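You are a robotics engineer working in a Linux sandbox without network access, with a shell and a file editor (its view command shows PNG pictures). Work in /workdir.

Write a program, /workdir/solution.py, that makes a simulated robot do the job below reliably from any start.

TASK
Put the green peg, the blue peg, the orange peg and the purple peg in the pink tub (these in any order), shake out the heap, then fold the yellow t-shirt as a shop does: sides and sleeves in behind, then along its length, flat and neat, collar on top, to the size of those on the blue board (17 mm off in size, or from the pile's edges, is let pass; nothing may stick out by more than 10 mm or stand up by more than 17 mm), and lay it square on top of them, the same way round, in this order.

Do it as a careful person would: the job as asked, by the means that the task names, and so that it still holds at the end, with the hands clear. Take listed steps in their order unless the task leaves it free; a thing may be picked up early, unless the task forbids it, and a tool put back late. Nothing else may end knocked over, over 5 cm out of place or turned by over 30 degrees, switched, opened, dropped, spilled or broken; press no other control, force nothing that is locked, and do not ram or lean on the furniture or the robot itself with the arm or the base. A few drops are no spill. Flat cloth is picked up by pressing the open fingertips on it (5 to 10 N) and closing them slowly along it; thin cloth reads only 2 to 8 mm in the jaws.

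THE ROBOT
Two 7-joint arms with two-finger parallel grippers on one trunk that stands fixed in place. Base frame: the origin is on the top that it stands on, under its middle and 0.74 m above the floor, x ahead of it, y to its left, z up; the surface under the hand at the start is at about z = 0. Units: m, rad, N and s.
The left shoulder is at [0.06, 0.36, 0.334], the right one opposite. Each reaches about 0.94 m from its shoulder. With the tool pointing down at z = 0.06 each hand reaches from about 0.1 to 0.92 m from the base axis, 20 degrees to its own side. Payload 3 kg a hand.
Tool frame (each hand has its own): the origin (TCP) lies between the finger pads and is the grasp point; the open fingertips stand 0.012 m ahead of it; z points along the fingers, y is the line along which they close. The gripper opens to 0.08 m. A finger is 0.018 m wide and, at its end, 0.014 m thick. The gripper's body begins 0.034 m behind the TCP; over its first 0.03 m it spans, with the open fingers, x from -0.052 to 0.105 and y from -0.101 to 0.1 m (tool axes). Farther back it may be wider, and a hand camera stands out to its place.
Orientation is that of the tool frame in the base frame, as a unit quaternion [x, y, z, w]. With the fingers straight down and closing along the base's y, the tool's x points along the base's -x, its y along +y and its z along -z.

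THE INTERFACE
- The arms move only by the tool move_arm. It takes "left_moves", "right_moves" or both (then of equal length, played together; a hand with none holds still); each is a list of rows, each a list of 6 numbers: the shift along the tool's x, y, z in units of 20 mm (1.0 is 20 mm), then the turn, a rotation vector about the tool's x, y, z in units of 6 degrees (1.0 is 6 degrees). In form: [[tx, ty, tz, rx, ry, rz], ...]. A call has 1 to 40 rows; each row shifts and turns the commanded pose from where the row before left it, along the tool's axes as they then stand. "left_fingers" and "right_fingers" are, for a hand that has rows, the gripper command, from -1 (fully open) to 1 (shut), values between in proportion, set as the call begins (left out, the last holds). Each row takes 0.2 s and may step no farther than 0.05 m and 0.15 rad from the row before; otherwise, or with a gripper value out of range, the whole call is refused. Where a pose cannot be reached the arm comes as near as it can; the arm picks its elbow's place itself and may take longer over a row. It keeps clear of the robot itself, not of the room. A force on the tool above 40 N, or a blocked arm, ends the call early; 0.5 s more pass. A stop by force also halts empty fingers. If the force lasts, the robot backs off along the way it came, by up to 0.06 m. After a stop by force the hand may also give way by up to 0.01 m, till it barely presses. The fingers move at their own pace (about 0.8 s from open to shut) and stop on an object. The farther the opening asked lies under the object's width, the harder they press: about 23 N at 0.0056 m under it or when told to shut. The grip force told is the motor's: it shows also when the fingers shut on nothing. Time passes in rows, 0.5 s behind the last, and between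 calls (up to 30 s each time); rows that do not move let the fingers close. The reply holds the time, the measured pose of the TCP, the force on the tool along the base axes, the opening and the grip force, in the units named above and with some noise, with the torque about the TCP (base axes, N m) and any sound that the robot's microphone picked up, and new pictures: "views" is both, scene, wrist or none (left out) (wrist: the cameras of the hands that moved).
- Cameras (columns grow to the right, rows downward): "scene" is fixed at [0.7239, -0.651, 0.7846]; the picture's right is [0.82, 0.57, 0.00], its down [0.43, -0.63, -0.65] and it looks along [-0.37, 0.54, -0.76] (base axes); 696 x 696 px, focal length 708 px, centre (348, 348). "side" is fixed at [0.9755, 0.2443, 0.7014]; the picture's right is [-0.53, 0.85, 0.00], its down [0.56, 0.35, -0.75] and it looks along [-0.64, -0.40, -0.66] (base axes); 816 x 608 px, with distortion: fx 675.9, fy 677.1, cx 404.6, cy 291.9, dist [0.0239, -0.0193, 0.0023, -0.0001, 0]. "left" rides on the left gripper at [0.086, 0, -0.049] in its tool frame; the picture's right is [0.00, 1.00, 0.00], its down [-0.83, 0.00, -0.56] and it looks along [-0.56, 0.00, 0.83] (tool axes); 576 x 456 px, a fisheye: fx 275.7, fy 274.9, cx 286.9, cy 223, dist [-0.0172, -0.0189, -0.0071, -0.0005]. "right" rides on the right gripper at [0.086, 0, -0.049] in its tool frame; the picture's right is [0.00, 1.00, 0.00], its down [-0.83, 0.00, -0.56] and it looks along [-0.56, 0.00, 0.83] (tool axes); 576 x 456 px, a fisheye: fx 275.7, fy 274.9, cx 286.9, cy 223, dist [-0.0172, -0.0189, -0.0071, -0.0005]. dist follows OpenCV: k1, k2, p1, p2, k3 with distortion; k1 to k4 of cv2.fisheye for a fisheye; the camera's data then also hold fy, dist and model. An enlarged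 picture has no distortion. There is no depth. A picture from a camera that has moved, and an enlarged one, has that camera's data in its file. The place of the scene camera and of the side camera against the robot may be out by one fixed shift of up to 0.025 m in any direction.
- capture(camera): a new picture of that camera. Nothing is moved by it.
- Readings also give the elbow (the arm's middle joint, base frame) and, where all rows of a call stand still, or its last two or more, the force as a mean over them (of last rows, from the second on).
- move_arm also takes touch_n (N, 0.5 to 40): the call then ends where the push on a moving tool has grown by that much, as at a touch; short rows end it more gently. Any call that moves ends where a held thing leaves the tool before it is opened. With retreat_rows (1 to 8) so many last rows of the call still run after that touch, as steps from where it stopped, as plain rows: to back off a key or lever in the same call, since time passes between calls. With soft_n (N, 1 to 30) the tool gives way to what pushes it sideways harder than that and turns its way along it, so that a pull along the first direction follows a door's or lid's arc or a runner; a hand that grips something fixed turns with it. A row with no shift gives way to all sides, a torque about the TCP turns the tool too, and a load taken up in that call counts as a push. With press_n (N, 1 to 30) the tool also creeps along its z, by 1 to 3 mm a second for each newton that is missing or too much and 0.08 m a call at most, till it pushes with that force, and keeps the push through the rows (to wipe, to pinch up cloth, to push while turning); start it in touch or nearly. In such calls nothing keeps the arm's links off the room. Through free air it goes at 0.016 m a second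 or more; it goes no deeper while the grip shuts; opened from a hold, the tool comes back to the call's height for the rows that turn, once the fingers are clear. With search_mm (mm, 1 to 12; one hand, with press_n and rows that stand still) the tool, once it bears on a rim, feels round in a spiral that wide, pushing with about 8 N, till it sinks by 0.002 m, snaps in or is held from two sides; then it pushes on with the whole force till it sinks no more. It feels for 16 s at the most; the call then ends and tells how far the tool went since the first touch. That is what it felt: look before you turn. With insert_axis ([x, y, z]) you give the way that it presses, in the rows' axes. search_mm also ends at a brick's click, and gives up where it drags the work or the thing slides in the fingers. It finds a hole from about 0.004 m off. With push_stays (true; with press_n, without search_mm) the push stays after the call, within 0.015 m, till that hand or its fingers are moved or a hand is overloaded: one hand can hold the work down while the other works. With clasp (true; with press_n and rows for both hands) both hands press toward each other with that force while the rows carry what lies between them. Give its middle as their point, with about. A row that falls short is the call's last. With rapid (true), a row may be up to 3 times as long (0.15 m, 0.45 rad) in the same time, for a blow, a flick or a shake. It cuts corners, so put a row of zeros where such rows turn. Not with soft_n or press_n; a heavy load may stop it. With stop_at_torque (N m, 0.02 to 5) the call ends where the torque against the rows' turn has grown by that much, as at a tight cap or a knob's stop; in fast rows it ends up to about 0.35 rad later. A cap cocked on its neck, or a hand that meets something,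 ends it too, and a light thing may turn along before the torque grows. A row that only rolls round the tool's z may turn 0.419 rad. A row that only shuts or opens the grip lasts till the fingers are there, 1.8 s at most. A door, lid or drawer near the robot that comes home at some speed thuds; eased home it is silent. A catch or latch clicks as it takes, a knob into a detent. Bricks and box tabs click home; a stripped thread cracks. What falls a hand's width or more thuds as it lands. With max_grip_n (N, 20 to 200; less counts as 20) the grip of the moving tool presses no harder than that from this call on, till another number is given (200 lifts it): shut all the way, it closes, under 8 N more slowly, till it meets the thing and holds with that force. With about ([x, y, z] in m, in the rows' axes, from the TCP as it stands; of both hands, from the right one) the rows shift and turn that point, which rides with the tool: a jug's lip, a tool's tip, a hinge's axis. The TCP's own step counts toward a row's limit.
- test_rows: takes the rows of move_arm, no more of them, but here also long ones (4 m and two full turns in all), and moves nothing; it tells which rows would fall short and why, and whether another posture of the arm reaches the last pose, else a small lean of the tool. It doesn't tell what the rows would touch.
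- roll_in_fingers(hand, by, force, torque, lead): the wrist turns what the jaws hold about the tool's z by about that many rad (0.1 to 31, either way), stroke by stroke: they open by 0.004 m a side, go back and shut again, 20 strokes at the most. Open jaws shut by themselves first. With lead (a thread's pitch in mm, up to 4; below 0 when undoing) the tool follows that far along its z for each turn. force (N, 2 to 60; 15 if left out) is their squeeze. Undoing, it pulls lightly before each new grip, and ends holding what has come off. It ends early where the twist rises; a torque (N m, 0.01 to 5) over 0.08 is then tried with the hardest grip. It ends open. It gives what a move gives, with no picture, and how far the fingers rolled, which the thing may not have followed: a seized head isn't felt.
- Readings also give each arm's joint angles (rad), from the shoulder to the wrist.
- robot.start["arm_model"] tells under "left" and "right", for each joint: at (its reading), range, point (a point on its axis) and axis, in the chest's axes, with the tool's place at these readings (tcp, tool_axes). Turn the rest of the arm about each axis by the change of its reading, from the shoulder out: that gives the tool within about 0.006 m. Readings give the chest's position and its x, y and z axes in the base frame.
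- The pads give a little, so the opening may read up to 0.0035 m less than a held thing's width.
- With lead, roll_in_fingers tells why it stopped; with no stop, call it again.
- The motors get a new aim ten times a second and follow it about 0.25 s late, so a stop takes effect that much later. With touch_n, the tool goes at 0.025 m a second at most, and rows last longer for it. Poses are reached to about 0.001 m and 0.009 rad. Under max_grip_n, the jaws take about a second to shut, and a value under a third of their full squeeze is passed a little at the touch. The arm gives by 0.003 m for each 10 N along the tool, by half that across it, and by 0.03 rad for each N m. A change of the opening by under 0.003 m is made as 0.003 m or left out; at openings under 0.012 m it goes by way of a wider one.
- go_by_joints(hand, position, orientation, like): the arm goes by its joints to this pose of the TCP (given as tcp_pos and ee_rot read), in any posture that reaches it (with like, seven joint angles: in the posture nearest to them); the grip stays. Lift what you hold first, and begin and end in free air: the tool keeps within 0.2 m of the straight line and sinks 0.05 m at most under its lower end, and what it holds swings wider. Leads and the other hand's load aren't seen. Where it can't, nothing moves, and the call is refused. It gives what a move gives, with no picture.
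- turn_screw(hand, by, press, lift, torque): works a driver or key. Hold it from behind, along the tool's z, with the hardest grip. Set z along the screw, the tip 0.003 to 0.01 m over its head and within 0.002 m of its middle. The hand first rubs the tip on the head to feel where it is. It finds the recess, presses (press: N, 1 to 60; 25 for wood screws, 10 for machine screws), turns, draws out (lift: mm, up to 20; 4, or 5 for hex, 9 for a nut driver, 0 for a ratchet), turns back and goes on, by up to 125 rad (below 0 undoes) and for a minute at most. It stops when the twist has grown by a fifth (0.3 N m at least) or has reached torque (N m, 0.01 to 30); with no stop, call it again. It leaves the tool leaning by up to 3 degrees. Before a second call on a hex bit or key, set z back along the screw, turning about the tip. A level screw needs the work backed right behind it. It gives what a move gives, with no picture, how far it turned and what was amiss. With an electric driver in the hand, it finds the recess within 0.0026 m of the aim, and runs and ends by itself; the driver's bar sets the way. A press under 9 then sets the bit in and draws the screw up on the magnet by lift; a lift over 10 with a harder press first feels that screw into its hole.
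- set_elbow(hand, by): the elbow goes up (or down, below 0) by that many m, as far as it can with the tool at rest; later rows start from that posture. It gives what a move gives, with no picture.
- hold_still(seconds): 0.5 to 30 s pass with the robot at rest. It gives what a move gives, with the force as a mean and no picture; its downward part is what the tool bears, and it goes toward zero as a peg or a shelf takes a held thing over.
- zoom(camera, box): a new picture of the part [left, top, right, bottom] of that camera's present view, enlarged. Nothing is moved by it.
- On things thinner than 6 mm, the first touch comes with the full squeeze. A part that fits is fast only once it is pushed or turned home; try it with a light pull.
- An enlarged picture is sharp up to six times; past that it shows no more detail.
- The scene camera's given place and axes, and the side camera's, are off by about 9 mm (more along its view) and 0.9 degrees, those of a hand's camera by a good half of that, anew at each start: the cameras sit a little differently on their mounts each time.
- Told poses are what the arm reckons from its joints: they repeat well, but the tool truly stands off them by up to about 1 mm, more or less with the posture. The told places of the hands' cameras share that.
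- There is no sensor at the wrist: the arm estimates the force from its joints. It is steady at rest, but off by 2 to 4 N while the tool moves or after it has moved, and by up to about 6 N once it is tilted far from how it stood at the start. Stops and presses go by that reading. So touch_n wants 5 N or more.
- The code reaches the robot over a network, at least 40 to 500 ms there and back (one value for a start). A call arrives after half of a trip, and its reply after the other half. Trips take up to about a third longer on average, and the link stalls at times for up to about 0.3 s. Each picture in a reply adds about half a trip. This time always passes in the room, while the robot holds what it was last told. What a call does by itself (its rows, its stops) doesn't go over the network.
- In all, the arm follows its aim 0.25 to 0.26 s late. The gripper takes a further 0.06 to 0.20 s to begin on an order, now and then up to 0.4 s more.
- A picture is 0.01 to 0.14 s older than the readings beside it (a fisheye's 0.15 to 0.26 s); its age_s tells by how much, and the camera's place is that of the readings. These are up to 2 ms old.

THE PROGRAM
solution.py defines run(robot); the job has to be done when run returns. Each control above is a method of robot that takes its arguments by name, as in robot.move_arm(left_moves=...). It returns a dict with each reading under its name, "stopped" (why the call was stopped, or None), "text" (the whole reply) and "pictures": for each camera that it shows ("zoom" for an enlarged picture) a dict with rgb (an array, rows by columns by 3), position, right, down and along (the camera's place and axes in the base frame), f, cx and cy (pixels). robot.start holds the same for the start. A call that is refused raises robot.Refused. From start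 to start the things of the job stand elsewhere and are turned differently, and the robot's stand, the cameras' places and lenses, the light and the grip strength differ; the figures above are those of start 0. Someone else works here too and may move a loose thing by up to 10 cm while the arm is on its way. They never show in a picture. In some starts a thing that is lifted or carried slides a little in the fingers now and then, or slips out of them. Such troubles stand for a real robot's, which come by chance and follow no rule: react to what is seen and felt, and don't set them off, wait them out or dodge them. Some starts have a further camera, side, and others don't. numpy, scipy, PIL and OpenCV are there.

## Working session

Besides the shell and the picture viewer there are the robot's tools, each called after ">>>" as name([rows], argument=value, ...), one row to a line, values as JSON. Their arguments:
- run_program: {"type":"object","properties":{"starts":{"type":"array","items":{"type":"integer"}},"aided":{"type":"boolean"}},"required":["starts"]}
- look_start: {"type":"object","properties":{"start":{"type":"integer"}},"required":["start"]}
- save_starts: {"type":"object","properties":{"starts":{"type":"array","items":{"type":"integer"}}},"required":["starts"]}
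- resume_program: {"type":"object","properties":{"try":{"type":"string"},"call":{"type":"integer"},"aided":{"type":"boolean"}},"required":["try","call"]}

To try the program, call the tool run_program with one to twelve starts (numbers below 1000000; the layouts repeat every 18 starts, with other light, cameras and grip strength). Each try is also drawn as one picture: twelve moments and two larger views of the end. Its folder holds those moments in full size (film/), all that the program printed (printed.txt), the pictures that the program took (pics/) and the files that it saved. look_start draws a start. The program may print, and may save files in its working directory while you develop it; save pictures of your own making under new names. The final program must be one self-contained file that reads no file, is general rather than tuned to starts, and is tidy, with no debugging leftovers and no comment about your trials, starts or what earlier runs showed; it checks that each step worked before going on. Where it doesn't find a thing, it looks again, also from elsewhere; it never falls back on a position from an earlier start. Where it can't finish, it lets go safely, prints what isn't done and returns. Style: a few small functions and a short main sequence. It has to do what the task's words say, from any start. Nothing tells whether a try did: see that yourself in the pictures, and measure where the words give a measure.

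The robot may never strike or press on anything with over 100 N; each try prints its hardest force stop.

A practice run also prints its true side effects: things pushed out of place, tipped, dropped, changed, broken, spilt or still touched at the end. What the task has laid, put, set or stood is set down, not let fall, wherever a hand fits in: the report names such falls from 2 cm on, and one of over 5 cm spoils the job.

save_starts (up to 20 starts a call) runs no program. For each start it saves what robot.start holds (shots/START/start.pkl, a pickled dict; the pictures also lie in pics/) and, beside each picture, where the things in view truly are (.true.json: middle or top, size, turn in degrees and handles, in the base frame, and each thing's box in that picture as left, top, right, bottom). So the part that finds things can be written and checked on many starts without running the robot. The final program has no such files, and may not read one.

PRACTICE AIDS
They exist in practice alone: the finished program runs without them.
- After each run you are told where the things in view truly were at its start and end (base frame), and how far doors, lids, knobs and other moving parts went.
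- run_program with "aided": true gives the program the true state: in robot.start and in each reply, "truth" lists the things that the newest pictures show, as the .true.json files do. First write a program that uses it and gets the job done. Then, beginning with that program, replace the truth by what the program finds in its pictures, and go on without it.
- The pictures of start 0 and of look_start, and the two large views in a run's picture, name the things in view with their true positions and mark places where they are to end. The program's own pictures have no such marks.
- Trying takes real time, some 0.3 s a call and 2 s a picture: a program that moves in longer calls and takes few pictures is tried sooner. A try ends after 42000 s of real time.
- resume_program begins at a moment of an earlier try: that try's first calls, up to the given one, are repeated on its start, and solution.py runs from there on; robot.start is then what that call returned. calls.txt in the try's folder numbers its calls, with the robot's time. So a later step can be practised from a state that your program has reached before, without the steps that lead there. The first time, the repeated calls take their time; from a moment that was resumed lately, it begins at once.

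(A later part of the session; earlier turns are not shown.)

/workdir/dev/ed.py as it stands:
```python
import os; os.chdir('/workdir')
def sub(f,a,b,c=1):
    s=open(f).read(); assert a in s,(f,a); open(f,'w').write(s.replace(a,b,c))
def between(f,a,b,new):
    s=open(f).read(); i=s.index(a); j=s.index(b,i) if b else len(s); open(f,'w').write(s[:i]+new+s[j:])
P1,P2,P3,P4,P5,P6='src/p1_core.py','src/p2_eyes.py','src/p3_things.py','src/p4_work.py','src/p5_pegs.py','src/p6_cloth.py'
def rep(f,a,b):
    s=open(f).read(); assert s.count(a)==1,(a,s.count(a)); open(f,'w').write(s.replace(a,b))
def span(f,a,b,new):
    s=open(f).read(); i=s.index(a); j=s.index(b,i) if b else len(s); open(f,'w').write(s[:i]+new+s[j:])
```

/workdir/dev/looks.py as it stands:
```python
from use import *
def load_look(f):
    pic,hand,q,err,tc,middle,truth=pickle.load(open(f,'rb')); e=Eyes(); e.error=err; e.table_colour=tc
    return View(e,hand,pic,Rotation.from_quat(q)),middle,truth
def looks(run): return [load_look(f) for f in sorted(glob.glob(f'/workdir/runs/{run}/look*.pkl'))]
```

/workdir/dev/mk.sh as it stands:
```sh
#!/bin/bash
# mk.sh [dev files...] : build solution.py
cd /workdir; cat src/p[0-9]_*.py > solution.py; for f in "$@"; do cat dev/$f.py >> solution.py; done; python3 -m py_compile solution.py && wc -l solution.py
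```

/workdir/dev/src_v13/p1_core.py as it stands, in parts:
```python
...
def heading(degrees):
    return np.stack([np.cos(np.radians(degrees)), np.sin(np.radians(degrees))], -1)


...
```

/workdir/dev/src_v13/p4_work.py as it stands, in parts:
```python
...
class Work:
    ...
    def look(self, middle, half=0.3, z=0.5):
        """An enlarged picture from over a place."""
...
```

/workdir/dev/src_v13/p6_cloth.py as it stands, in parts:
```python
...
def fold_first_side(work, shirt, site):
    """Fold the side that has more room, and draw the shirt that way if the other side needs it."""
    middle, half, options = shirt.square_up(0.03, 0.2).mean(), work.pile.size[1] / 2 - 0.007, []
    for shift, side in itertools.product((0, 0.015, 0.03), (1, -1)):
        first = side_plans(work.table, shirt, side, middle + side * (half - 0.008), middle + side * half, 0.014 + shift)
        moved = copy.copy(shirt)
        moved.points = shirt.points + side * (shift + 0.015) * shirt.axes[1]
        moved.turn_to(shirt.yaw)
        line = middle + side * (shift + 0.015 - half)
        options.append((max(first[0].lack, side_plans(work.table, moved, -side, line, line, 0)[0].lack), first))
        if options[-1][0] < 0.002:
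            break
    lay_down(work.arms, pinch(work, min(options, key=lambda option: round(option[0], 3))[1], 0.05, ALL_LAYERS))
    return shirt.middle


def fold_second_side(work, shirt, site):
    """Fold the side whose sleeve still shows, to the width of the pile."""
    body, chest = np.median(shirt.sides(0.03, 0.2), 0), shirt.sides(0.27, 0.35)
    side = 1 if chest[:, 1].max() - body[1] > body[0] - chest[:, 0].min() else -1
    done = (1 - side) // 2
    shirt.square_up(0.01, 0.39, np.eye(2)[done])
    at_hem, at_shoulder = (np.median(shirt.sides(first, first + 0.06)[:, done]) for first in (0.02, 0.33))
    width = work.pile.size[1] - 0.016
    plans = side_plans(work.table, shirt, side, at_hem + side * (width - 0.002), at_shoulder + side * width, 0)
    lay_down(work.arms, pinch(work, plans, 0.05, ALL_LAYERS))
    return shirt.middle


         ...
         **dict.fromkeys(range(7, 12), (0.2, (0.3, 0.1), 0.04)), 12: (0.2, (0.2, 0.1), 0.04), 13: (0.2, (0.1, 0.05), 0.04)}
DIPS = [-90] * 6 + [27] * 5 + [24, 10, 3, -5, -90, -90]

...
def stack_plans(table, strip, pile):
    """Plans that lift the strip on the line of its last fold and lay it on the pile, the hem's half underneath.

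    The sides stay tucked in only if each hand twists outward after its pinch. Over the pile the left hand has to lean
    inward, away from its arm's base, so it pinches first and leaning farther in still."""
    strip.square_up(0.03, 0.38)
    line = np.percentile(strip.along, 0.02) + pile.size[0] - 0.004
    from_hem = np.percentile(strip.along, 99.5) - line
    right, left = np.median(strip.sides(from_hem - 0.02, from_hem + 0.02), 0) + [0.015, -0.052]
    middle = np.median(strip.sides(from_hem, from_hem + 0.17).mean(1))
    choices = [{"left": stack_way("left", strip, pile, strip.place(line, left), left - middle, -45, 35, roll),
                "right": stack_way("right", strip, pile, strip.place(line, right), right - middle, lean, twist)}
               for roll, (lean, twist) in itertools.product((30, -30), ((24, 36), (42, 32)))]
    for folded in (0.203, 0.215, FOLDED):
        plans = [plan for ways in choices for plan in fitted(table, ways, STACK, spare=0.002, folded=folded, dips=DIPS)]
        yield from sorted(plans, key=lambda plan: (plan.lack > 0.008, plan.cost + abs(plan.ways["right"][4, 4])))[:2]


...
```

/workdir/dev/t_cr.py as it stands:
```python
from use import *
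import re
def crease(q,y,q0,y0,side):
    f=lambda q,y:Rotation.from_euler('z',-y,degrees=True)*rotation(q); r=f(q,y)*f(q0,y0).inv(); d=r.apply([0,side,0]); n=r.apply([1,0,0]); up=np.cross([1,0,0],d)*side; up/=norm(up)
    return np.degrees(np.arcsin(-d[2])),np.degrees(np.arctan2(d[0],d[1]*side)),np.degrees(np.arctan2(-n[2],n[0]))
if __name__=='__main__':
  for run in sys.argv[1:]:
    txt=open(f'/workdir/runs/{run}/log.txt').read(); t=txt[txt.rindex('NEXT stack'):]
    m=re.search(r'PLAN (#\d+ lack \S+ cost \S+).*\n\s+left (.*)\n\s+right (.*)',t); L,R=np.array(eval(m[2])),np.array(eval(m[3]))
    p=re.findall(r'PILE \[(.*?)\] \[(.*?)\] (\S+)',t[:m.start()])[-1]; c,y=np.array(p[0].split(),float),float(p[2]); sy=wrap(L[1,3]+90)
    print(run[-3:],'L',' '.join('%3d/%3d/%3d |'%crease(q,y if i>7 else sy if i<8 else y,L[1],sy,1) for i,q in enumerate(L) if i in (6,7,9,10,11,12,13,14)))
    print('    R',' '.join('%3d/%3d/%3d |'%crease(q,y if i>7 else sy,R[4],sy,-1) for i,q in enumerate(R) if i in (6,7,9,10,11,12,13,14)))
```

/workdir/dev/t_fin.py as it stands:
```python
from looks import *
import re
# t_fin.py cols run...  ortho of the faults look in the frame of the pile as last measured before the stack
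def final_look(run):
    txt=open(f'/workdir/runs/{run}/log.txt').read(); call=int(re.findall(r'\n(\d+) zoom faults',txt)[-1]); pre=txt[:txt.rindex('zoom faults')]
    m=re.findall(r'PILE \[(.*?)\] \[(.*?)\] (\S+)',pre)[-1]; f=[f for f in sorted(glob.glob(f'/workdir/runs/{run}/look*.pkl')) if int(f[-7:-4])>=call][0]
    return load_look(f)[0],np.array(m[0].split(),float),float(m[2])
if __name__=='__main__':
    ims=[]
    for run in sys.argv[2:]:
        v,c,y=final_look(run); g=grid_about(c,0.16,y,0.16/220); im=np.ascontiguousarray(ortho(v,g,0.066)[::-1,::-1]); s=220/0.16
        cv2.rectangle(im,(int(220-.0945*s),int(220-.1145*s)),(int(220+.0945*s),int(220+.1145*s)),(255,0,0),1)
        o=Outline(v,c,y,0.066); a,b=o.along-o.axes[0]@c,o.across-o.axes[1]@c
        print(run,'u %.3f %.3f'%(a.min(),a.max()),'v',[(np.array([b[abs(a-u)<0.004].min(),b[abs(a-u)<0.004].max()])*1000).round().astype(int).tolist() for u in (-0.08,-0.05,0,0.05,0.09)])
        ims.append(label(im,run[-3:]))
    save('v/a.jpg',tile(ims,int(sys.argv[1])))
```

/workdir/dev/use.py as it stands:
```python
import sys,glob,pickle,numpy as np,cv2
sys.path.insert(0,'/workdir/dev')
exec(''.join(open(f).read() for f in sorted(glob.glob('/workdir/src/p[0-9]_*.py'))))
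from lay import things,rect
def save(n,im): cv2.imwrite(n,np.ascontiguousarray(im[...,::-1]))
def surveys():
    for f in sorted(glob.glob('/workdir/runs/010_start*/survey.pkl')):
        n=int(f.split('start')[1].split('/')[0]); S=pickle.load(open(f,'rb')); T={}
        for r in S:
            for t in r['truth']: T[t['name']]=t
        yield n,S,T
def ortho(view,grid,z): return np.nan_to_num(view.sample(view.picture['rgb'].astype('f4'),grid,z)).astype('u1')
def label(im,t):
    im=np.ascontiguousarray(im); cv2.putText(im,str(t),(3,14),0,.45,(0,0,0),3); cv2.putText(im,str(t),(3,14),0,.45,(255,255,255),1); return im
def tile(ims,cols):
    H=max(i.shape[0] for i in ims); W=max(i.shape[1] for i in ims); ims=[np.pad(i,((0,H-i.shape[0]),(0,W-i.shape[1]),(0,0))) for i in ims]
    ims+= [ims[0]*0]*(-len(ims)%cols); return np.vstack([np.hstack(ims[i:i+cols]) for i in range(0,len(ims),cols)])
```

```bash
cd /workdir; PYTHONPATH=dev:$PYTHONPATH python3 - <<'E'
from ed import *
rep(P6,'work.pile.size[1] / 2 - 0.007, []','work.pile.size[1] / 2 - 0.018, []')
rep(P6,'middle + side * (half - 0.008), middle + side * half','middle + side * (half - 0.006), middle + side * half')
rep(P6,'line = middle + side * (shift + 0.015 - half)','line = middle + side * (shift + 0.008 - half)')
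rep(P6,'width = work.pile.size[1] - 0.016','width = work.pile.size[1] - 0.02')
rep(P6,'at_hem + side * (width - 0.002)','at_hem + side * (width - 0.004)')
rep(P6,'0) + [0.015, -0.052]','0) + INSETS')
rep(P6,'DIPS = [','INSETS = [0.015, -0.052]  # how far to the left of the strip\'s right and left edges the hands pinch\nDIPS = [')
E
cd dev; export OMP_NUM_THREADS=1; head -20 t_d2.py; (python3 t_d5.py show=1 INSETS=[0.019,-0.052] 324 325 327 328 332 333 335 338 341 > /tmp/a.txt &  python3 t_d5.py show=1 INSETS=[0.036,-0.052] 324 325 327 328 332 333 335 338 341 > /tmp/b.txt; wait); cat /tmp/a.txt /tmp/b.txt
```

```text
from geo2 import *
K={}
from t_d import poly,sym
from looks import load_look
import re,time,use,geo2
for a in sys.argv[1:]:
    if '=' in a: K[a.split('=')[0]]=eval(a.split('=')[1])
REAL={0:'022_start234',2:'022_start236',4:'022_start238',9:'022_start243',13:'022_start247',11:'020_start209',3:'020_start219'}
def strip_of(n,tab):
    if n in REAL and n!=3:
        run=REAL[n]; txt=open(f'/workdir/runs/{run}/log.txt').read(); call=int(re.findall(r'\n(\d+) zoom',re.split('NEXT (?:stack|fold_length)',txt)[0])[-1])
        v,m,t=load_look(f'/workdir/runs/{run}/look{call:03d}.pkl'); s=Outline(v,m,45); s.square_up(0.03,0.2); return s
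    site=choose_site(tab); return poly(sym([(0,.086),(-.42,.09),(-.446,.055)]),site.hem,site.yaw)
def tau(q,y,q0,y0,side):
    f=lambda q,y:Rotation.from_euler('z',-y,degrees=True)*rotation(q); r=(f(q,y)*f(q0,y0).inv()).as_quat(canonical=True); return -side*np.degrees(2*np.arctan2(r[0],r[3]))
def rel(q,y,side):
    d=wrap(q[3]-y+90*side); c=1 if abs(d)<90 else -1; return (d if c>0 else wrap(d+180)),-c*q[4],-c*side*q[5],'o' if c>0 else 'i'
if __name__=='__main__':
  for n in [int(a) for a in sys.argv[1:] if a.isdigit()] or LAYOUTS:

324 6 plans 8 s base [-0.078  0.212] yaw 43
   lack 0.001 cost   32 Lreach 33/43 Lo  29/-11/ 14|  22/ -4/ 33|  22/ -3/ 33|  21/-20/ 36|  19/-15/ 27|  18/-16/ 26|  18/-22/ 27| Ro 36/-3 36/-3 29/1 25/3 23/3
325 6 plans 20 s base [0.054 0.198] yaw 61
   lack 0.001 cost   54 Lreach 45/57 Lo  29/ 11/-14|  26/ 23/-27|  26/ 23/-27|  24/ 25/-30|   2/ 41/-37|   2/-13/ 10|   4/-23/ 29| Ro 36/-3 37/-3 48/9 54/-6 34/-13
327 6 plans 8 s base [-0.002  0.231] yaw 28
   lack 0.005 cost   82 Lreach 36/47 Lo  29/-11/ 14|  25/-16/ 28|  22/ -6/ 24|  19/ -3/ 28|  14/-14/ 30|  18/-15/ 25|  17/-21/ 27| Ro 53/-4 53/-4 49/-4 43/-2 39/-3
328 6 plans 7 s base [0.013 0.249] yaw 30
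   lack 0.000 cost   18 Lreach 33/44 Lo  30/-11/ 14|  26/-18/ 29|  24/-11/ 26|  21/ -7/ 26|  16/-12/ 24|  17/-15/ 25|  17/-21/ 26| Ro 36/-3 36/-3 29/1 25/3 22/4
332 6 plans 7 s base [-0.009  0.235] yaw 26
   lack 0.007 cost   19 Lreach 34/47 Lo  31/  9/-12|  28/ 21/-23|  25/ 22/-27|  22/ 26/-36|  12/ 10/-14|  13/ -4/  8|  15/-17/ 25| Ro 36/-3 38/-3 42/0 54/7 37/7
333 6 plans 10 s base [-0.077  0.202] yaw 47
   lack 0.001 cost   45 Lreach 35/45 Lo  28/-11/ 15|  22/ -2/ 40|  22/ -3/ 42|  20/-22/ 42|  18/-13/ 24|  21/-13/ 22|  23/-15/ 21| Ro 36/-3 36/-3 27/1 27/2 26/1
335 6 plans 21 s base [0.095 0.2  ] yaw 70
   lack 0.003 cost   53 Lreach 36/53 Lo  30/ 11/-14|  25/ 25/-29|  25/ 25/-29|  25/ 25/-30|  14/ 20/-17|   8/ 11/ -6|  -6/-39/ 32| Ro 36/-3 36/-3 34/2 54/1 38/-12
338 6 plans 20 s base [0.035 0.211] yaw 43
   lack 0.006 cost   52 Lreach 40/48 Lo  29/ 11/-14|  32/ 21/-20|  32/ 21/-19|  25/ 23/-25|   6/ 15/-12|   7/-10/  9|  12/-20/ 27| Ro 49/-3 50/-3 53/3 53/1 35/3
341 6 plans 4 s base [-0.073  0.202] yaw 22
   lack 0.001 cost   45 Lreach 36/46 Lo  29/-11/ 15|  22/  0/ 41|  22/ -1/ 42|  20/-22/ 42|  18/-16/ 27|  19/-15/ 24|  21/-16/ 23| Ro 33/0 35/-1 29/2 27/4 27/3
324 6 plans 11 s base [-0.078  0.212] yaw 43
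   lack 0.002 cost   53 Lreach 33/43 Lo  27/-11/ 15|  21/ -5/ 38|  21/ -6/ 38|  20/-19/ 37|  18/-13/ 24|  19/-14/ 24|  24/-13/ 22| Ro 36/-2 36/-3 30/1 32/3 32/3
325 6 plans 25 s base [0.054 0.198] yaw 61
   lack 0.002 cost  117 Lreach 39/59 Lo  27/-10/ 14|  24/ -7/ 20|  23/  3/  6|  12/ 13/  4|  -1/ -5/ 19|   0/-19/ 32|   9/-11/ 28| Ro 36/-9 57/-42 57/-43 43/-16 39/-22
327 6 plans 8 s base [-0.002  0.231] yaw 28
   lack 0.003 cost   53 Lreach 33/44 Lo  27/-10/ 14|  24/-14/ 27|  21/ -5/ 25|  17/ -2/ 30|  14/-11/ 29|  18/-13/ 25|  19/-16/ 26| Ro 37/-1 38/-5 39/-4 35/0 32/2
328 6 plans 9 s base [0.013 0.249] yaw 30
   lack 0.002 cost   36 Lreach 31/42 Lo  28/-10/ 14|  25/-14/ 26|  22/ -8/ 25|  19/ -7/ 29|  15/-13/ 28|  19/-15/ 26|  18/-18/ 27| Ro 36/-3 37/-3 34/0 29/3 28/2
332 6 plans 11 s base [-0.009  0.235] yaw 26
   lack 0.001 cost   37 Lreach 32/43 Lo  28/-11/ 14|  24/-15/ 28|  21/ -5/ 24|  18/ -5/ 30|  14/-17/ 34|  17/-16/ 27|  18/-18/ 27| Ro 37/-1 37/-3 33/-1 31/2 29/3
333 6 plans 9 s base [-0.077  0.202] yaw 47
   lack 0.003 cost   69 Lreach 37/46 Lo  26/-10/ 15|  20/  0/ 39|  20/  0/ 40|  18/-20/ 41|  18/-15/ 28|  19/-15/ 26|  19/-20/ 27| Ro 37/-3 35/-2 32/0 31/2 30/1
335 6 plans 24 s base [0.095 0.2  ] yaw 70
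   lack 0.004 cost   82 Lreach 41/58 Lo  27/ 10/-14|  23/ 23/-29|  23/ 23/-29|  23/ 23/-30|  14/ 20/-19|   7/ 15/-15| -12/-46/ 39| Ro 36/-3 36/-3 34/3 54/1 39/-28
338 6 plans 12 s base [0.035 0.211] yaw 43
   lack 0.002 cost   78 Lreach 34/48 Lo  27/-10/ 14|  27/ -5/ 13|  21/  6/  5|  14/ 11/ 19|   3/-10/ 29|   8/-19/ 34|  14/-15/ 25| Ro 37/-7 53/-22 42/-19 43/-8 39/-4
341 6 plans 5 s base [-0.073  0.202] yaw 22
   lack 0.002 cost   66 Lreach 37/47 Lo  27/-10/ 15|  20/  1/ 40|  21/  0/ 42|  19/-21/ 43|  17/-16/ 30|  20/-15/ 25|  22/-17/ 24| Ro 36/-5 36/-3 31/0 30/3 30/2
```

```bash
cd /workdir; cat > dev/x21.py <<'E'

_faults = faults
def extra(work):
    for s in (1, -1): work.look(work.pile.middle + s * 0.1 * heading(work.pile.yaw + 90), 0.26, 0.42)
def dev_faults(work):
    out = faults0(work)
    with suppress(Trouble): extra(work)
    return out
faults0, faults = faults, dev_faults
E
cat > dev/x22.py <<'E'

for s in (364, 366, 368, 363, 371, 369): VARIANTS[s] = dict(INSETS=[0.031, -0.052])
E
bash dev/mk.sh log x21 x22; cd dev; export OMP_NUM_THREADS=1; sed -n 1,30p dry.py
```

```text
1435 solution.py
import use,time,traceback
K={}
from use import *
class Robot:
    class Refused(Exception): pass
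    def __init__(s,start): s.start=s.r=dict(start); s.n=0; s.t=0
    def move_arm(s,**k):
        s.n+=1; r=s.r=dict(s.r); r['text']=''; r['stopped']='touch' if 'touch_n' in k else None; m=3 if k.get('rapid') else 1
        L=[len(k[h+'_moves']) for h in HANDS if h+'_moves' in k]; assert len(set(L))==1 and 1<=L[0]<=40,L
        for h in HANDS:
            p,R=np.array(r[h+'_tcp_pos']),Rotation.from_quat(r[h+'_ee_rot']); bad=None
            for i,row in enumerate(k.get(h+'_moves',[])[:(2 if 'touch_n' in k and len(L)==2 else 40)]):
                t,w=np.array(row[:3])*0.02,np.radians(np.array(row[3:])*6)
                assert norm(t)<=0.05*m and norm(w)<=0.15*m,('step',s.n,h,i,t,w)
                p=p+R.apply(t); R=R*Rotation.from_rotvec(w); q=unwound(h,np.r_[p,(R*DOWN.inv()).as_euler('ZYX',degrees=True)])[None]
                mm=[reach_margin(h,q)[0]+0.008,body_margin(q)[0]+0.005,s.work.table.headroom(q)[0]+0.002]
                if min(mm)<0 and (bad is None or min(mm)<bad[0]): bad=(round(min(mm),3),['reach','body','head'][int(np.argmin(mm))],i,q[0].round(2).tolist())
            if bad: print('   !!',s.n,[f.name for f in traceback.extract_stack()][-5:-2],h,bad)
            r[h+'_tcp_pos']=p; r[h+'_ee_rot']=R.as_quat(); r[h+'_elbow']=[0,0,1]
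            if h+'_fingers' in k: r[h+'_finger_gap']=max(0.004,0.04*(1-k[h+'_fingers'])); r[h+'_grip_force']=30*(k[h+'_fingers']==1)
        s.t+=0.2*L[0]+0.8; return r
    def test_rows(s,**k):
        assert all(len(v)<=40 and norm(np.array(v)[:,:3]).sum()*0.02<4 for v in k.values()); return {'text':''}
    def go_by_joints(s,**k): raise s.Refused()
    def zoom(s,**k): return {'pictures':{'zoom':s.r['pictures']['left']}}
def poly(P,origin,yaw):
    P=np.array(P); g=grid_about([0,0],0.5,0); m=np.zeros(g.shape[:2],'u1')
    cv2.fillPoly(m,[((P-g[0,0])/CELL)[:,::-1].round().astype('i4')],1); return origin+g[m>0]@heading(np.array([yaw,yaw+90]))
sym=lambda H:H+[(a,-c) for a,c in H[::-1]]
half=[(0,.156),(-.26,.156),(-.27,.2),(-.33,.2),(-.39,.125),(-.446,.055)]; cut=[(0,.092),(-.42,.092),(-.446,.055)]
```

>>> run_program(starts=[346,348,350,345,353,351,364,366,368,363,371,369], aided=true)

```text
start 346: the program ran to its end; ended at 365 s after 126 calls; force stops 0; side effects: none; picture: runs/034_start346/film.png
truly, at the start (base frame, m): green peg middle [0.561, -0.073, 0.009], turned 160.0 degrees; tub top [0.527, -0.421, 0.004], turned 135.0 degrees; blue peg middle [0.469, 0.011, 0.009], turned 123.0 degrees; orange peg middle [0.413, 0.098, 0.009], turned 134.0 degrees; purple peg middle [0.42, -0.09, 0.009], turned 149.0 degrees; yellow t-shirt middle [0.427, -0.616, 0.032], its own corners (two of the hem, then the upper outer ends) [[0.479, -0.556, 0.001], [0.434, -0.613, 0.001], [0.321, -0.582, 0.001], [0.521, -0.63, 0.001]], the middle of its top edge [0.352, -0.66, 0.005], 21% lying open; pink tub middle [0.527, -0.421, 0.028], turned 135.0 degrees
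truly, at the end (base frame, m): green peg middle [0.508, -0.418, 0.013], turned 89.0 degrees; tub top [0.527, -0.421, 0.004], turned 135.0 degrees; blue peg middle [0.544, -0.421, 0.013], turned 89.0 degrees; orange peg middle [0.525, -0.441, 0.03], turned 179.0 degrees; purple peg middle [0.528, -0.404, 0.03], turned 180.0 degrees; yellow t-shirt middle [0.178, 0.138, 0.062], its own corners (two of the hem, then the upper outer ends) [[0.128, 0.053, 0.054], [0.095, 0.111, 0.055], [0.152, 0.123, 0.057], [0.122, 0.135, 0.068]], the middle of its top edge [0.072, 0.088, 0.051], 28% lying open; pink tub middle [0.527, -0.421, 0.028], turned 135.0 degrees
Done.
calls 126 real 1844

start 348: the program ran to its end; ended at 377 s after 127 calls; force stops 0; side effects: none; picture: runs/034_start348/film.png
truly, at the start (base frame, m): green peg middle [0.616, 0.001, 0.009], turned -47.0 degrees; tub top [0.553, -0.306, 0.004], turned 157.0 degrees; blue peg middle [0.559, 0.077, 0.009], turned 140.0 degrees; orange peg middle [0.482, 0.179, 0.009], turned 121.0 degrees; purple peg middle [0.516, -0.062, 0.009], turned -93.0 degrees; yellow t-shirt middle [0.525, -0.53, 0.032], its own corners (two of the hem, then the upper outer ends) [[0.579, -0.472, 0.001], [0.532, -0.528, 0.001], [0.421, -0.493, 0.001], [0.618, -0.548, 0.001]], the middle of its top edge [0.448, -0.572, 0.005], 21% lying open; pink tub middle [0.553, -0.306, 0.028], turned 157.0 degrees; washing basin middle [0.736, -0.202, 0.03], turned 133.0 degrees; folded white t-shirt middle [0.264, 0.242, 0.039], turned 138.0 degrees; folded red t-shirt middle [0.267, 0.24, 0.018], turned 135.0 degrees; laundry board middle [0.268, 0.242, 0.004], turned 136.0 degrees
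truly, at the end (base frame, m): green peg middle [0.544, -0.288, 0.013], turned 19.0 degrees; tub top [0.553, -0.306, 0.004], turned 157.0 degrees; blue peg middle [0.557, -0.324, 0.013], turned -158.0 degrees; orange peg middle [0.535, -0.313, 0.03], turned 111.0 degrees; purple peg middle [0.567, -0.3, 0.03], turned -69.0 degrees; yellow t-shirt middle [0.271, 0.247, 0.063], its own corners (two of the hem, then the upper outer ends) [[0.254, 0.144, 0.053], [0.185, 0.206, 0.054], [0.254, 0.23, 0.062], [0.217, 0.239, 0.07]], the middle of its top edge [0.187, 0.177, 0.051], 27% lying open; pink tub middle [0.553, -0.306, 0.028], turned 157.0 degrees
Done.
calls 127 real 1798

start 350: the program ran to its end; ended at 385 s after 122 calls; force stops 0; side effects: none; picture: runs/034_start350/film.png
truly, at the start (base frame, m): green peg middle [0.554, -0.034, 0.009], turned 163.0 degrees; tub top [0.528, -0.419, 0.004], turned 135.0 degrees; blue peg middle [0.456, 0.02, 0.009], turned 153.0 degrees; orange peg middle [0.405, 0.092, 0.009], turned -16.0 degrees; purple peg middle [0.406, -0.145, 0.009], turned 0.0 degrees; yellow t-shirt middle [0.464, -0.606, 0.032], its own corners (two of the hem, then the upper outer ends) [[0.518, -0.548, 0.001], [0.471, -0.604, 0.001], [0.359, -0.569, 0.001], [0.557, -0.623, 0.001]], the middle of its top edge [0.387, -0.648, 0.005], 21% lying open; pink tub middle [0.528, -0.419, 0.028], turned 135.0 degrees; washing basin middle [0.732, -0.313, 0.03], turned 135.0 degrees
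truly, at the end (base frame, m): green peg middle [0.525, -0.397, 0.013], turned -178.0 degrees; tub top [0.528, -0.419, 0.004], turned 135.0 degrees; blue peg middle [0.529, -0.432, 0.013], turned -180.0 degrees; orange peg middle [0.505, -0.418, 0.03], turned -91.0 degrees; purple peg middle [0.543, -0.42, 0.03], turned -91.0 degrees; yellow t-shirt middle [0.182, 0.16, 0.062], its own corners (two of the hem, then the upper outer ends) [[0.122, 0.075, 0.055], [0.097, 0.145, 0.054], [0.16, 0.132, 0.06], [0.116, 0.162, 0.063]], the middle of its top edge [0.08, 0.116, 0.051], 27% lying open; pink tub middle [0.528, -0.419, 0.028], turned 135.0 degrees
Done.
calls 122 real 1852

start 345: the program ran to its end; ended at 416 s after 129 calls; force stops 0; side effects: none; picture: runs/034_start345/film.png
truly, at the start (base frame, m): green peg middle [0.543, -0.052, 0.009], turned 146.0 degrees; tub top [0.489, -0.373, 0.004], turned 153.0 degrees; blue peg middle [0.47, 0.006, 0.009], turned 152.0 degrees; orange peg middle [0.388, 0.094, 0.009], turned 28.0 degrees; purple peg middle [0.477, -0.124, 0.009], turned 151.0 degrees; yellow t-shirt middle [0.453, -0.627, 0.032], its own corners (two of the hem, then the upper outer ends) [[0.504, -0.566, 0.001], [0.46, -0.625, 0.001], [0.347, -0.595, 0.001], [0.546, -0.64, 0.001]], the middle of its top edge [0.378, -0.672, 0.005], 21% lying open; pink tub middle [0.489, -0.373, 0.028], turned 153.0 degrees; washing basin middle [0.679, -0.221, 0.03], turned 135.0 degrees
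truly, at the end (base frame, m): green peg middle [0.48, -0.355, 0.013], turned -160.0 degrees; tub top [0.489, -0.373, 0.004], turned 153.0 degrees; blue peg middle [0.493, -0.39, 0.013], turned -162.0 degrees; orange peg middle [0.468, -0.379, 0.03], turned 108.0 degrees; purple peg middle [0.501, -0.365, 0.03], turned 111.0 degrees; yellow t-shirt middle [0.181, 0.165, 0.062], its own corners (two of the hem, then the upper outer ends) [[0.121, 0.072, 0.052], [0.1, 0.15, 0.056], [0.131, 0.167, 0.059], [0.121, 0.166, 0.069]], the middle of its top edge [0.084, 0.11, 0.051], 28% lying open; pink tub middle [0.489, -0.373, 0.028], turned 153.0 degrees
truly, parts that move: brown carton back bottom flap turns from 90 (shut) to 0 (open) degrees: 0 at the start, 0 to 0 on the way, 0 at the end; brown carton front bottom flap turns from 90 (shut) to 0 (open) degrees: 0 at the start, 0 to 0 on the way, 0 at the end; brown carton left bottom flap turns from 90 (shut) to 0 (open) degrees: 0 at the start, 0 to 0 on the way, 0 at the end
Done.
calls 129 real 1997

start 353: the program ran to its end; ended at 408 s after 144 calls; force stops 0; side effects: none; picture: runs/034_start353/film.png
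truly, at the start (base frame, m): green peg middle [0.618, 0.0, 0.009], turned 135.0 degrees; tub top [0.564, -0.328, 0.004], turned 144.0 degrees; blue peg middle [0.539, 0.123, 0.009], turned 24.0 degrees; orange peg middle [0.481, -0.003, 0.009], turned -164.0 degrees; purple peg middle [0.523, -0.102, 0.009], turned 113.0 degrees; yellow t-shirt middle [0.49, -0.533, 0.032], its own corners (two of the hem, then the upper outer ends) [[0.514, -0.458, 0.001], [0.495, -0.528, 0.001], [0.38, -0.545, 0.001], [0.581, -0.509, 0.001]], the middle of its top edge [0.439, -0.604, 0.005], 21% lying open; pink tub middle [0.564, -0.328, 0.028], turned 144.0 degrees; washing basin middle [0.726, -0.218, 0.03], turned 136.0 degrees
truly, at the end (base frame, m): green peg middle [0.567, -0.305, 0.013], turned -170.0 degrees; tub top [0.564, -0.327, 0.004], turned 144.0 degrees; blue peg middle [0.574, -0.334, 0.013], turned 8.0 degrees; orange peg middle [0.551, -0.318, 0.03], turned -79.0 degrees; purple peg middle [0.581, -0.321, 0.03], turned 99.0 degrees; yellow t-shirt middle [0.232, 0.228, 0.061], its own corners (two of the hem, then the upper outer ends) [[0.238, 0.152, 0.055], [0.183, 0.186, 0.054], [0.202, 0.181, 0.054], [0.19, 0.169, 0.063]], the middle of its top edge [0.197, 0.106, 0.051], 29% lying open; pink tub middle [0.564, -0.327, 0.028], turned 144.0 degrees
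Looking again: a place is out of reach.
Not done: the shirt lies 20 mm off the pile's edges.
calls 144 real 1996

start 351: the program ran to its end; ended at 382 s after 132 calls; force stops 0; side effects: none; picture: runs/034_start351/film.png
truly, at the start (base frame, m): green peg middle [0.625, 0.013, 0.009], turned 131.0 degrees; tub top [0.568, -0.315, 0.004], turned 124.0 degrees; blue peg middle [0.534, 0.085, 0.009], turned 171.0 degrees; orange peg middle [0.48, 0.149, 0.009], turned 146.0 degrees; purple peg middle [0.496, -0.135, 0.009], turned 49.0 degrees; yellow t-shirt middle [0.499, -0.551, 0.032], its own corners (two of the hem, then the upper outer ends) [[0.536, -0.481, 0.001], [0.505, -0.548, 0.001], [0.388, -0.543, 0.001], [0.593, -0.544, 0.001]], the middle of its top edge [0.436, -0.612, 0.005], 21% lying open; pink tub middle [0.568, -0.315, 0.028], turned 124.0 degrees; washing basin middle [0.729, -0.18, 0.03], turned 139.0 degrees
truly, at the end (base frame, m): green peg middle [0.552, -0.302, 0.013], turned 76.0 degrees; tub top [0.568, -0.315, 0.004], turned 124.0 degrees; blue peg middle [0.587, -0.316, 0.013], turned -101.0 degrees; orange peg middle [0.564, -0.331, 0.03], turned 168.0 degrees; purple peg middle [0.569, -0.3, 0.03], turned -15.0 degrees; yellow t-shirt middle [0.263, 0.28, 0.062], its own corners (two of the hem, then the upper outer ends) [[0.26, 0.164, 0.054], [0.194, 0.237, 0.054], [0.22, 0.254, 0.066], [0.219, 0.275, 0.07]], the middle of its top edge [0.189, 0.201, 0.051], 27% lying open; pink tub middle [0.568, -0.315, 0.028], turned 124.0 degrees
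Done.
calls 132 real 1820

start 364: the program ran to its end; ended at 360 s after 121 calls; force stops 0; side effects: none; picture: runs/034_start364/film.png
truly, at the start (base frame, m): green peg middle [0.561, -0.073, 0.009], turned 160.0 degrees; tub top [0.527, -0.421, 0.004], turned 135.0 degrees; blue peg middle [0.469, 0.011, 0.009], turned 123.0 degrees; orange peg middle [0.413, 0.098, 0.009], turned 134.0 degrees; purple peg middle [0.42, -0.09, 0.009], turned 149.0 degrees; yellow t-shirt middle [0.427, -0.616, 0.032], its own corners (two of the hem, then the upper outer ends) [[0.479, -0.556, 0.001], [0.434, -0.613, 0.001], [0.321, -0.582, 0.001], [0.521, -0.63, 0.001]], the middle of its top edge [0.352, -0.66, 0.005], 21% lying open; pink tub middle [0.527, -0.421, 0.028], turned 135.0 degrees; washing basin middle [0.687, -0.283, 0.03], turned 141.0 degrees
truly, at the end (base frame, m): green peg middle [0.531, -0.402, 0.013], turned 180.0 degrees; tub top [0.527, -0.421, 0.004], turned 135.0 degrees; blue peg middle [0.528, -0.438, 0.013], turned 180.0 degrees; orange peg middle [0.505, -0.421, 0.03], turned 89.0 degrees; purple peg middle [0.541, -0.422, 0.03], turned 90.0 degrees; yellow t-shirt middle [0.18, 0.139, 0.062], its own corners (two of the hem, then the upper outer ends) [[0.12, 0.054, 0.061], [0.093, 0.117, 0.055], [0.129, 0.127, 0.06], [0.128, 0.148, 0.067]], the middle of its top edge [0.083, 0.078, 0.051], 28% lying open; pink tub middle [0.527, -0.421, 0.028], turned 135.0 degrees
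Done.
calls 121 real 1780

start 366: the program ran to its end; ended at 445 s after 177 calls; force stops 0; side effects: none; picture: runs/034_start366/film.png
truly, at the start (base frame, m): green peg middle [0.616, 0.001, 0.009], turned -47.0 degrees; tub top [0.553, -0.306, 0.004], turned 157.0 degrees; blue peg middle [0.559, 0.077, 0.009], turned 140.0 degrees; orange peg middle [0.482, 0.179, 0.009], turned 121.0 degrees; purple peg middle [0.516, -0.062, 0.009], turned -93.0 degrees; yellow t-shirt middle [0.525, -0.53, 0.032], its own corners (two of the hem, then the upper outer ends) [[0.579, -0.472, 0.001], [0.532, -0.528, 0.001], [0.421, -0.493, 0.001], [0.618, -0.548, 0.001]], the middle of its top edge [0.448, -0.572, 0.005], 21% lying open; pink tub middle [0.553, -0.306, 0.028], turned 157.0 degrees; washing basin middle [0.736, -0.202, 0.03], turned 133.0 degrees; folded white t-shirt middle [0.264, 0.242, 0.039], turned 138.0 degrees; folded red t-shirt middle [0.267, 0.24, 0.018], turned 135.0 degrees; laundry board middle [0.268, 0.242, 0.004], turned 136.0 degrees
truly, at the end (base frame, m): green peg middle [0.545, -0.285, 0.013], turned 19.0 degrees; tub top [0.553, -0.305, 0.004], turned 157.0 degrees; blue peg middle [0.559, -0.32, 0.013], turned -159.0 degrees; orange peg middle [0.536, -0.309, 0.03], turned 112.0 degrees; purple peg middle [0.569, -0.295, 0.03], turned -68.0 degrees; yellow t-shirt middle [0.376, -0.055, 0.008], its own corners (two of the hem, then the upper outer ends) [[0.557, 0.088, 0.002], [0.532, 0.109, 0.002], [0.316, -0.131, 0.003], [0.29, -0.106, 0.008]], the middle of its top edge [0.235, -0.193, 0.002], 47% lying open; pink tub middle [0.553, -0.305, 0.028], turned 157.0 degrees
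Looking again: a place is out of reach.
Looking again: a place is out of reach.
Looking again: a place is out of reach.
Looking again: a place is out of reach.
Looking again: a place is out of reach.
Looking again: a place is out of reach.
Looking again: a place is out of reach.
Not done: the job was broken off: the shirt isn't folded and on the pile.
calls 177 real 1376

start 368: the program ran to its end; ended at 512 s after 175 calls; force stops 0; side effects: none; picture: runs/034_start368/film.png
truly, at the start (base frame, m): green peg middle [0.554, -0.034, 0.009], turned 163.0 degrees; tub top [0.528, -0.419, 0.004], turned 135.0 degrees; blue peg middle [0.456, 0.02, 0.009], turned 153.0 degrees; orange peg middle [0.405, 0.092, 0.009], turned -16.0 degrees; purple peg middle [0.406, -0.145, 0.009], turned 0.0 degrees; yellow t-shirt middle [0.464, -0.606, 0.032], its own corners (two of the hem, then the upper outer ends) [[0.518, -0.548, 0.001], [0.471, -0.604, 0.001], [0.359, -0.569, 0.001], [0.557, -0.623, 0.001]], the middle of its top edge [0.387, -0.648, 0.005], 21% lying open; pink tub middle [0.528, -0.419, 0.028], turned 135.0 degrees; washing basin middle [0.732, -0.313, 0.03], turned 135.0 degrees
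truly, at the end (base frame, m): green peg middle [0.528, -0.4, 0.013], turned 178.0 degrees; tub top [0.528, -0.419, 0.004], turned 135.0 degrees; blue peg middle [0.527, -0.435, 0.013], turned -180.0 degrees; orange peg middle [0.507, -0.416, 0.03], turned -90.0 degrees; purple peg middle [0.544, -0.42, 0.03], turned 90.0 degrees; yellow t-shirt middle [0.369, -0.085, 0.009], its own corners (two of the hem, then the upper outer ends) [[0.555, 0.055, 0.002], [0.522, 0.071, 0.002], [0.29, -0.161, 0.008], [0.281, -0.145, 0.007]], the middle of its top edge [0.227, -0.22, 0.002], 48% lying open; pink tub middle [0.528, -0.419, 0.028], turned 135.0 degrees
Looking again: a place is out of reach.
Looking again: a place is out of reach.
Looking again: a place is out of reach.
Looking again: a place is out of reach.
Looking again: a place is out of reach.
Looking again: a place is out of reach.
Looking again: a place is out of reach.
Not done: the job was broken off: the shirt isn't folded and on the pile.
calls 175 real 1518

start 363: the program ran to its end; ended at 446 s after 176 calls; force stops 0; side effects: none; picture: runs/034_start363/film.png
truly, at the start (base frame, m): green peg middle [0.543, -0.052, 0.009], turned 146.0 degrees; tub top [0.489, -0.373, 0.004], turned 153.0 degrees; blue peg middle [0.47, 0.006, 0.009], turned 152.0 degrees; orange peg middle [0.388, 0.094, 0.009], turned 28.0 degrees; purple peg middle [0.477, -0.124, 0.009], turned 151.0 degrees; yellow t-shirt middle [0.453, -0.627, 0.032], its own corners (two of the hem, then the upper outer ends) [[0.504, -0.566, 0.001], [0.46, -0.625, 0.001], [0.347, -0.595, 0.001], [0.546, -0.64, 0.001]], the middle of its top edge [0.378, -0.672, 0.005], 21% lying open; pink tub middle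 [0.489, -0.373, 0.028], turned 153.0 degrees; washing basin middle [0.679, -0.221, 0.03], turned 135.0 degrees
truly, at the end (base frame, m): green peg middle [0.481, -0.353, 0.013], turned -162.0 degrees; tub top [0.489, -0.373, 0.004], turned 153.0 degrees; blue peg middle [0.498, -0.386, 0.013], turned -161.0 degrees; orange peg middle [0.468, -0.374, 0.03], turned 107.0 degrees; purple peg middle [0.504, -0.367, 0.03], turned 110.0 degrees; yellow t-shirt middle [0.357, -0.082, 0.009], its own corners (two of the hem, then the upper outer ends) [[0.54, 0.052, 0.003], [0.513, 0.079, 0.002], [0.289, -0.16, 0.003], [0.275, -0.15, 0.008]], the middle of its top edge [0.21, -0.213, 0.002], 48% lying open; pink tub middle [0.489, -0.373, 0.028], turned 153.0 degrees
Looking again: a place is out of reach.
Looking again: a place is out of reach.
Looking again: a place is out of reach.
Looking again: a place is out of reach.
Looking again: a place is out of reach.
Looking again: a place is out of reach.
Looking again: a place is out of reach.
Not done: the job was broken off: the shirt isn't folded and on the pile.
calls 176 real 1375

start 371: the program ran to its end; ended at 328 s after 122 calls; force stops 0; side effects: none; picture: runs/034_start371/film.png
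truly, at the start (base frame, m): green peg middle [0.618, 0.0, 0.009], turned 135.0 degrees; tub top [0.564, -0.328, 0.004], turned 144.0 degrees; blue peg middle [0.539, 0.123, 0.009], turned 24.0 degrees; orange peg middle [0.481, -0.003, 0.009], turned -164.0 degrees; purple peg middle [0.523, -0.102, 0.009], turned 113.0 degrees; yellow t-shirt middle [0.49, -0.533, 0.032], its own corners (two of the hem, then the upper outer ends) [[0.514, -0.458, 0.001], [0.495, -0.528, 0.001], [0.38, -0.545, 0.001], [0.581, -0.509, 0.001]], the middle of its top edge [0.439, -0.604, 0.005], 21% lying open; pink tub middle [0.564, -0.328, 0.028], turned 144.0 degrees; washing basin middle [0.726, -0.218, 0.03], turned 136.0 degrees
truly, at the end (base frame, m): green peg middle [0.563, -0.302, 0.013], turned -170.0 degrees; tub top [0.564, -0.326, 0.004], turned 144.0 degrees; blue peg middle [0.569, -0.338, 0.013], turned 10.0 degrees; orange peg middle [0.547, -0.322, 0.03], turned -81.0 degrees; purple peg middle [0.582, -0.313, 0.03], turned 99.0 degrees; yellow t-shirt middle [0.217, 0.218, 0.062], its own corners (two of the hem, then the upper outer ends) [[0.214, 0.149, 0.054], [0.139, 0.147, 0.053], [0.183, 0.188, 0.059], [0.178, 0.184, 0.07]], the middle of its top edge [0.185, 0.109, 0.051], 29% lying open; pink tub middle [0.564, -0.326, 0.028], turned 144.0 degrees
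Done.
calls 122 real 1733

start 369: the program ran to its end; ended at 538 s after 190 calls; force stops 0; side effects: none; picture: runs/034_start369/film.png
truly, at the start (base frame, m): green peg middle [0.625, 0.013, 0.009], turned 131.0 degrees; tub top [0.568, -0.315, 0.004], turned 124.0 degrees; blue peg middle [0.534, 0.085, 0.009], turned 171.0 degrees; orange peg middle [0.48, 0.149, 0.009], turned 146.0 degrees; purple peg middle [0.496, -0.135, 0.009], turned 49.0 degrees; yellow t-shirt middle [0.499, -0.551, 0.032], its own corners (two of the hem, then the upper outer ends) [[0.536, -0.481, 0.001], [0.505, -0.548, 0.001], [0.388, -0.543, 0.001], [0.593, -0.544, 0.001]], the middle of its top edge [0.436, -0.612, 0.005], 21% lying open; pink tub middle [0.568, -0.315, 0.028], turned 124.0 degrees; folded white t-shirt middle [0.259, 0.276, 0.039], turned 139.0 degrees; folded red t-shirt middle [0.262, 0.273, 0.018], turned 136.0 degrees
truly, at the end (base frame, m): green peg middle [0.548, -0.315, 0.013], turned 79.0 degrees; tub top [0.568, -0.315, 0.004], turned 124.0 degrees; blue peg middle [0.586, -0.309, 0.013], turned -101.0 degrees; orange peg middle [0.564, -0.33, 0.03], turned 172.0 degrees; purple peg middle [0.566, -0.297, 0.03], turned -12.0 degrees; yellow t-shirt middle [0.383, -0.039, 0.01], its own corners (two of the hem, then the upper outer ends) [[0.542, 0.131, 0.002], [0.503, 0.148, 0.002], [0.354, -0.133, 0.001], [0.371, -0.12, 0.008]], the middle of its top edge [0.261, -0.193, 0.002], 48% lying open; pink tub middle [0.568, -0.315, 0.028], turned 124.0 degrees
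truly, parts that move: brown carton back bottom flap turns from 90 (shut) to 0 (open) degrees: 0 at the start, 0 to 0 on the way, 0 at the end
Looking again: a place is out of reach.
Looking again: a place is out of reach.
Looking again: a place is out of reach.
Looking again: a place is out of reach.
Looking again: a place is out of reach.
Looking again: a place is out of reach.
Looking again: a place is out of reach.
Not done: the job was broken off: the shirt isn't folded and on the pile.
calls 190 real 1535
```

```bash
cd /workdir/dev; export OMP_NUM_THREADS=1; sed -i "s/r'\\\\n(\\\\d+) zoom faults'/r'\\\\n(\\\\d+) zoom (?:dev_faults\/)?faults'/; s/txt.rindex('zoom faults')/txt.rindex('faults\/look_saved')/" t_fin.py; grep -n faults t_fin.py; python3 t_fin.py 4 034_start{346,348,350,345,353,351,364,371}; for s in 366 368 363 369 353; do echo == $s; grep -A1 -h "as far as" ../runs/034_start$s/log.txt | head -3 | cut -c1-330;  grep -B1 -h "as far as" ../runs/034_start$s/log.txt | head -1 | cut -c1-400; done
```

```text
3:# t_fin.py cols run...  ortho of the faults look in the frame of the pile as last measured before the stack
5:    txt=open(f'/workdir/runs/{run}/log.txt').read(); call=int(re.findall(r'\n(\d+) zoom (?:dev_faults/)?faults',txt)[-1]); pre=txt[:txt.rindex('faults/look_saved')]
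034_start346 u -0.120 0.108 v [[-92, 98], [-98, 98], [-92, 96], [-90, 90], [-88, 88]]
034_start348 u -0.112 0.114 v [[-94, 102], [-102, 104], [-96, 96], [-86, 90], [-82, 82]]
034_start350 u -0.108 0.120 v [[-98, 98], [-98, 96], [-88, 94], [-82, 90], [-76, 82]]
034_start345 u -0.106 0.122 v [[-96, 94], [-98, 106], [-90, 98], [-84, 90], [-80, 82]]
034_start353 u -0.110 0.134 v [[-92, 70], [-104, 70], [-102, 86], [-94, 90], [-86, 86]]
034_start351 u -0.116 0.110 v [[-100, 98], [-100, 98], [-94, 94], [-86, 84], [-82, 74]]
034_start364 u -0.118 0.112 v [[-98, 94], [-98, 96], [-96, 92], [-90, 92], [-86, 82]]
034_start371 u -0.114 0.122 v [[-100, 84], [-100, 98], [-92, 102], [-84, 98], [-80, 92]]
== 366
       ['left hand out of reach, approached as far as the arm can: row 2 (row 2: the arm would meet the other arm; short by 0.003 m and 0.0 rad)']
103 move_arm stack/nip/follow/play t=289.7 real=1184  | l4 [0.3624, -0.0219, 0.0494] [-46, 37, 0] F[1.5, -1.2, 2.4] g0.0547 0.1 el[0.4, 0.7, 0.5, 1.9, -0.3, 1.3, 0.3]
       ['left hand out of reach, approached as far as the arm can: row 1 (row 1: the arm would meet the other arm; short by 0.022 m and 0.017 rad)']
102 move_arm stack/nip/follow/play t=288.9 real=1183  | l6 [0.3622, -0.0221, 0.0492] [-46, 38, 0] F[1.6, -1.2, 2.5] g0.0547 0.0 el[0.4, 0.7, 0.5, 1.9, -0.3, 1.3, 0.3]
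== 368
       ['left hand out of reach, approached as far as the arm can: row 1']
89 test_rows plan_logged/approach/ready/shortfall t=None real=1149 
--
88 set_elbow plan_logged/approach/ready/raise_elbows t=287.3 real=1148 
== 363
       ['left hand out of reach, approached as far as the arm can: row 2 (row 2: the arm would meet the other arm; short by 0.005 m and 0.017 rad)']
99 move_arm stack/nip/follow/play t=282.3 real=1179  | l4 [0.3409, -0.0472, 0.0485] [-47, 38, 0] F[1.3, -2.6, 1.5] g0.0547 0.0 el[0.5, 0.7, 0.4, 1.8, -0.2, 1.3, 0.3]
       ['left hand out of reach, approached as far as the arm can: row 1 (row 1: the arm would meet the other arm; short by 0.02 m and 0.017 rad)']
98 move_arm stack/nip/follow/play t=281.4 real=1178  | l6 [0.3404, -0.047, 0.0494] [-47, 38, 0] F[1.3, -2.5, 1.5] g0.0547 0.1 el[0.5, 0.7, 0.4, 1.8, -0.2, 1.3, 0.3]
== 369
       ['left hand out of reach, approached as far as the arm can: row 3 (row 3: the arm would meet the other arm; short by 0.018 m and 0.0 rad)']
102 move_arm stack/nip/follow/play t=313.3 real=1286  | l3 [0.364, -0.0031, 0.0485] [-39, 39, 0] F[-2.2, 0.0, 0.1] g0.0546 0.0 el[0.5, 0.7, 0.4, 1.9, -0.1, 1.2, 0.3]
       ['left hand out of reach, approached as far as the arm can: row 1 (row 1: the arm would meet the other arm; short by 0.028 m and 0.0 rad)']
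101 move_arm stack/nip/follow/play t=312.3 real=1285  | l6 [0.3636, -0.003, 0.0483] [-39, 39, 0] F[-2.3, 0.1, 0.5] g0.0546 0.1 el[0.5, 0.7, 0.4, 1.9, -0.1, 1.2, 0.3]
== 353
       ['left hand out of reach, approached as far as the arm can: row 1']
105 test_rows plan_logged/approach/ready/shortfall t=None real=1164 
--
104 set_elbow plan_logged/approach/ready/raise_elbows t=297.6 real=1163 
```

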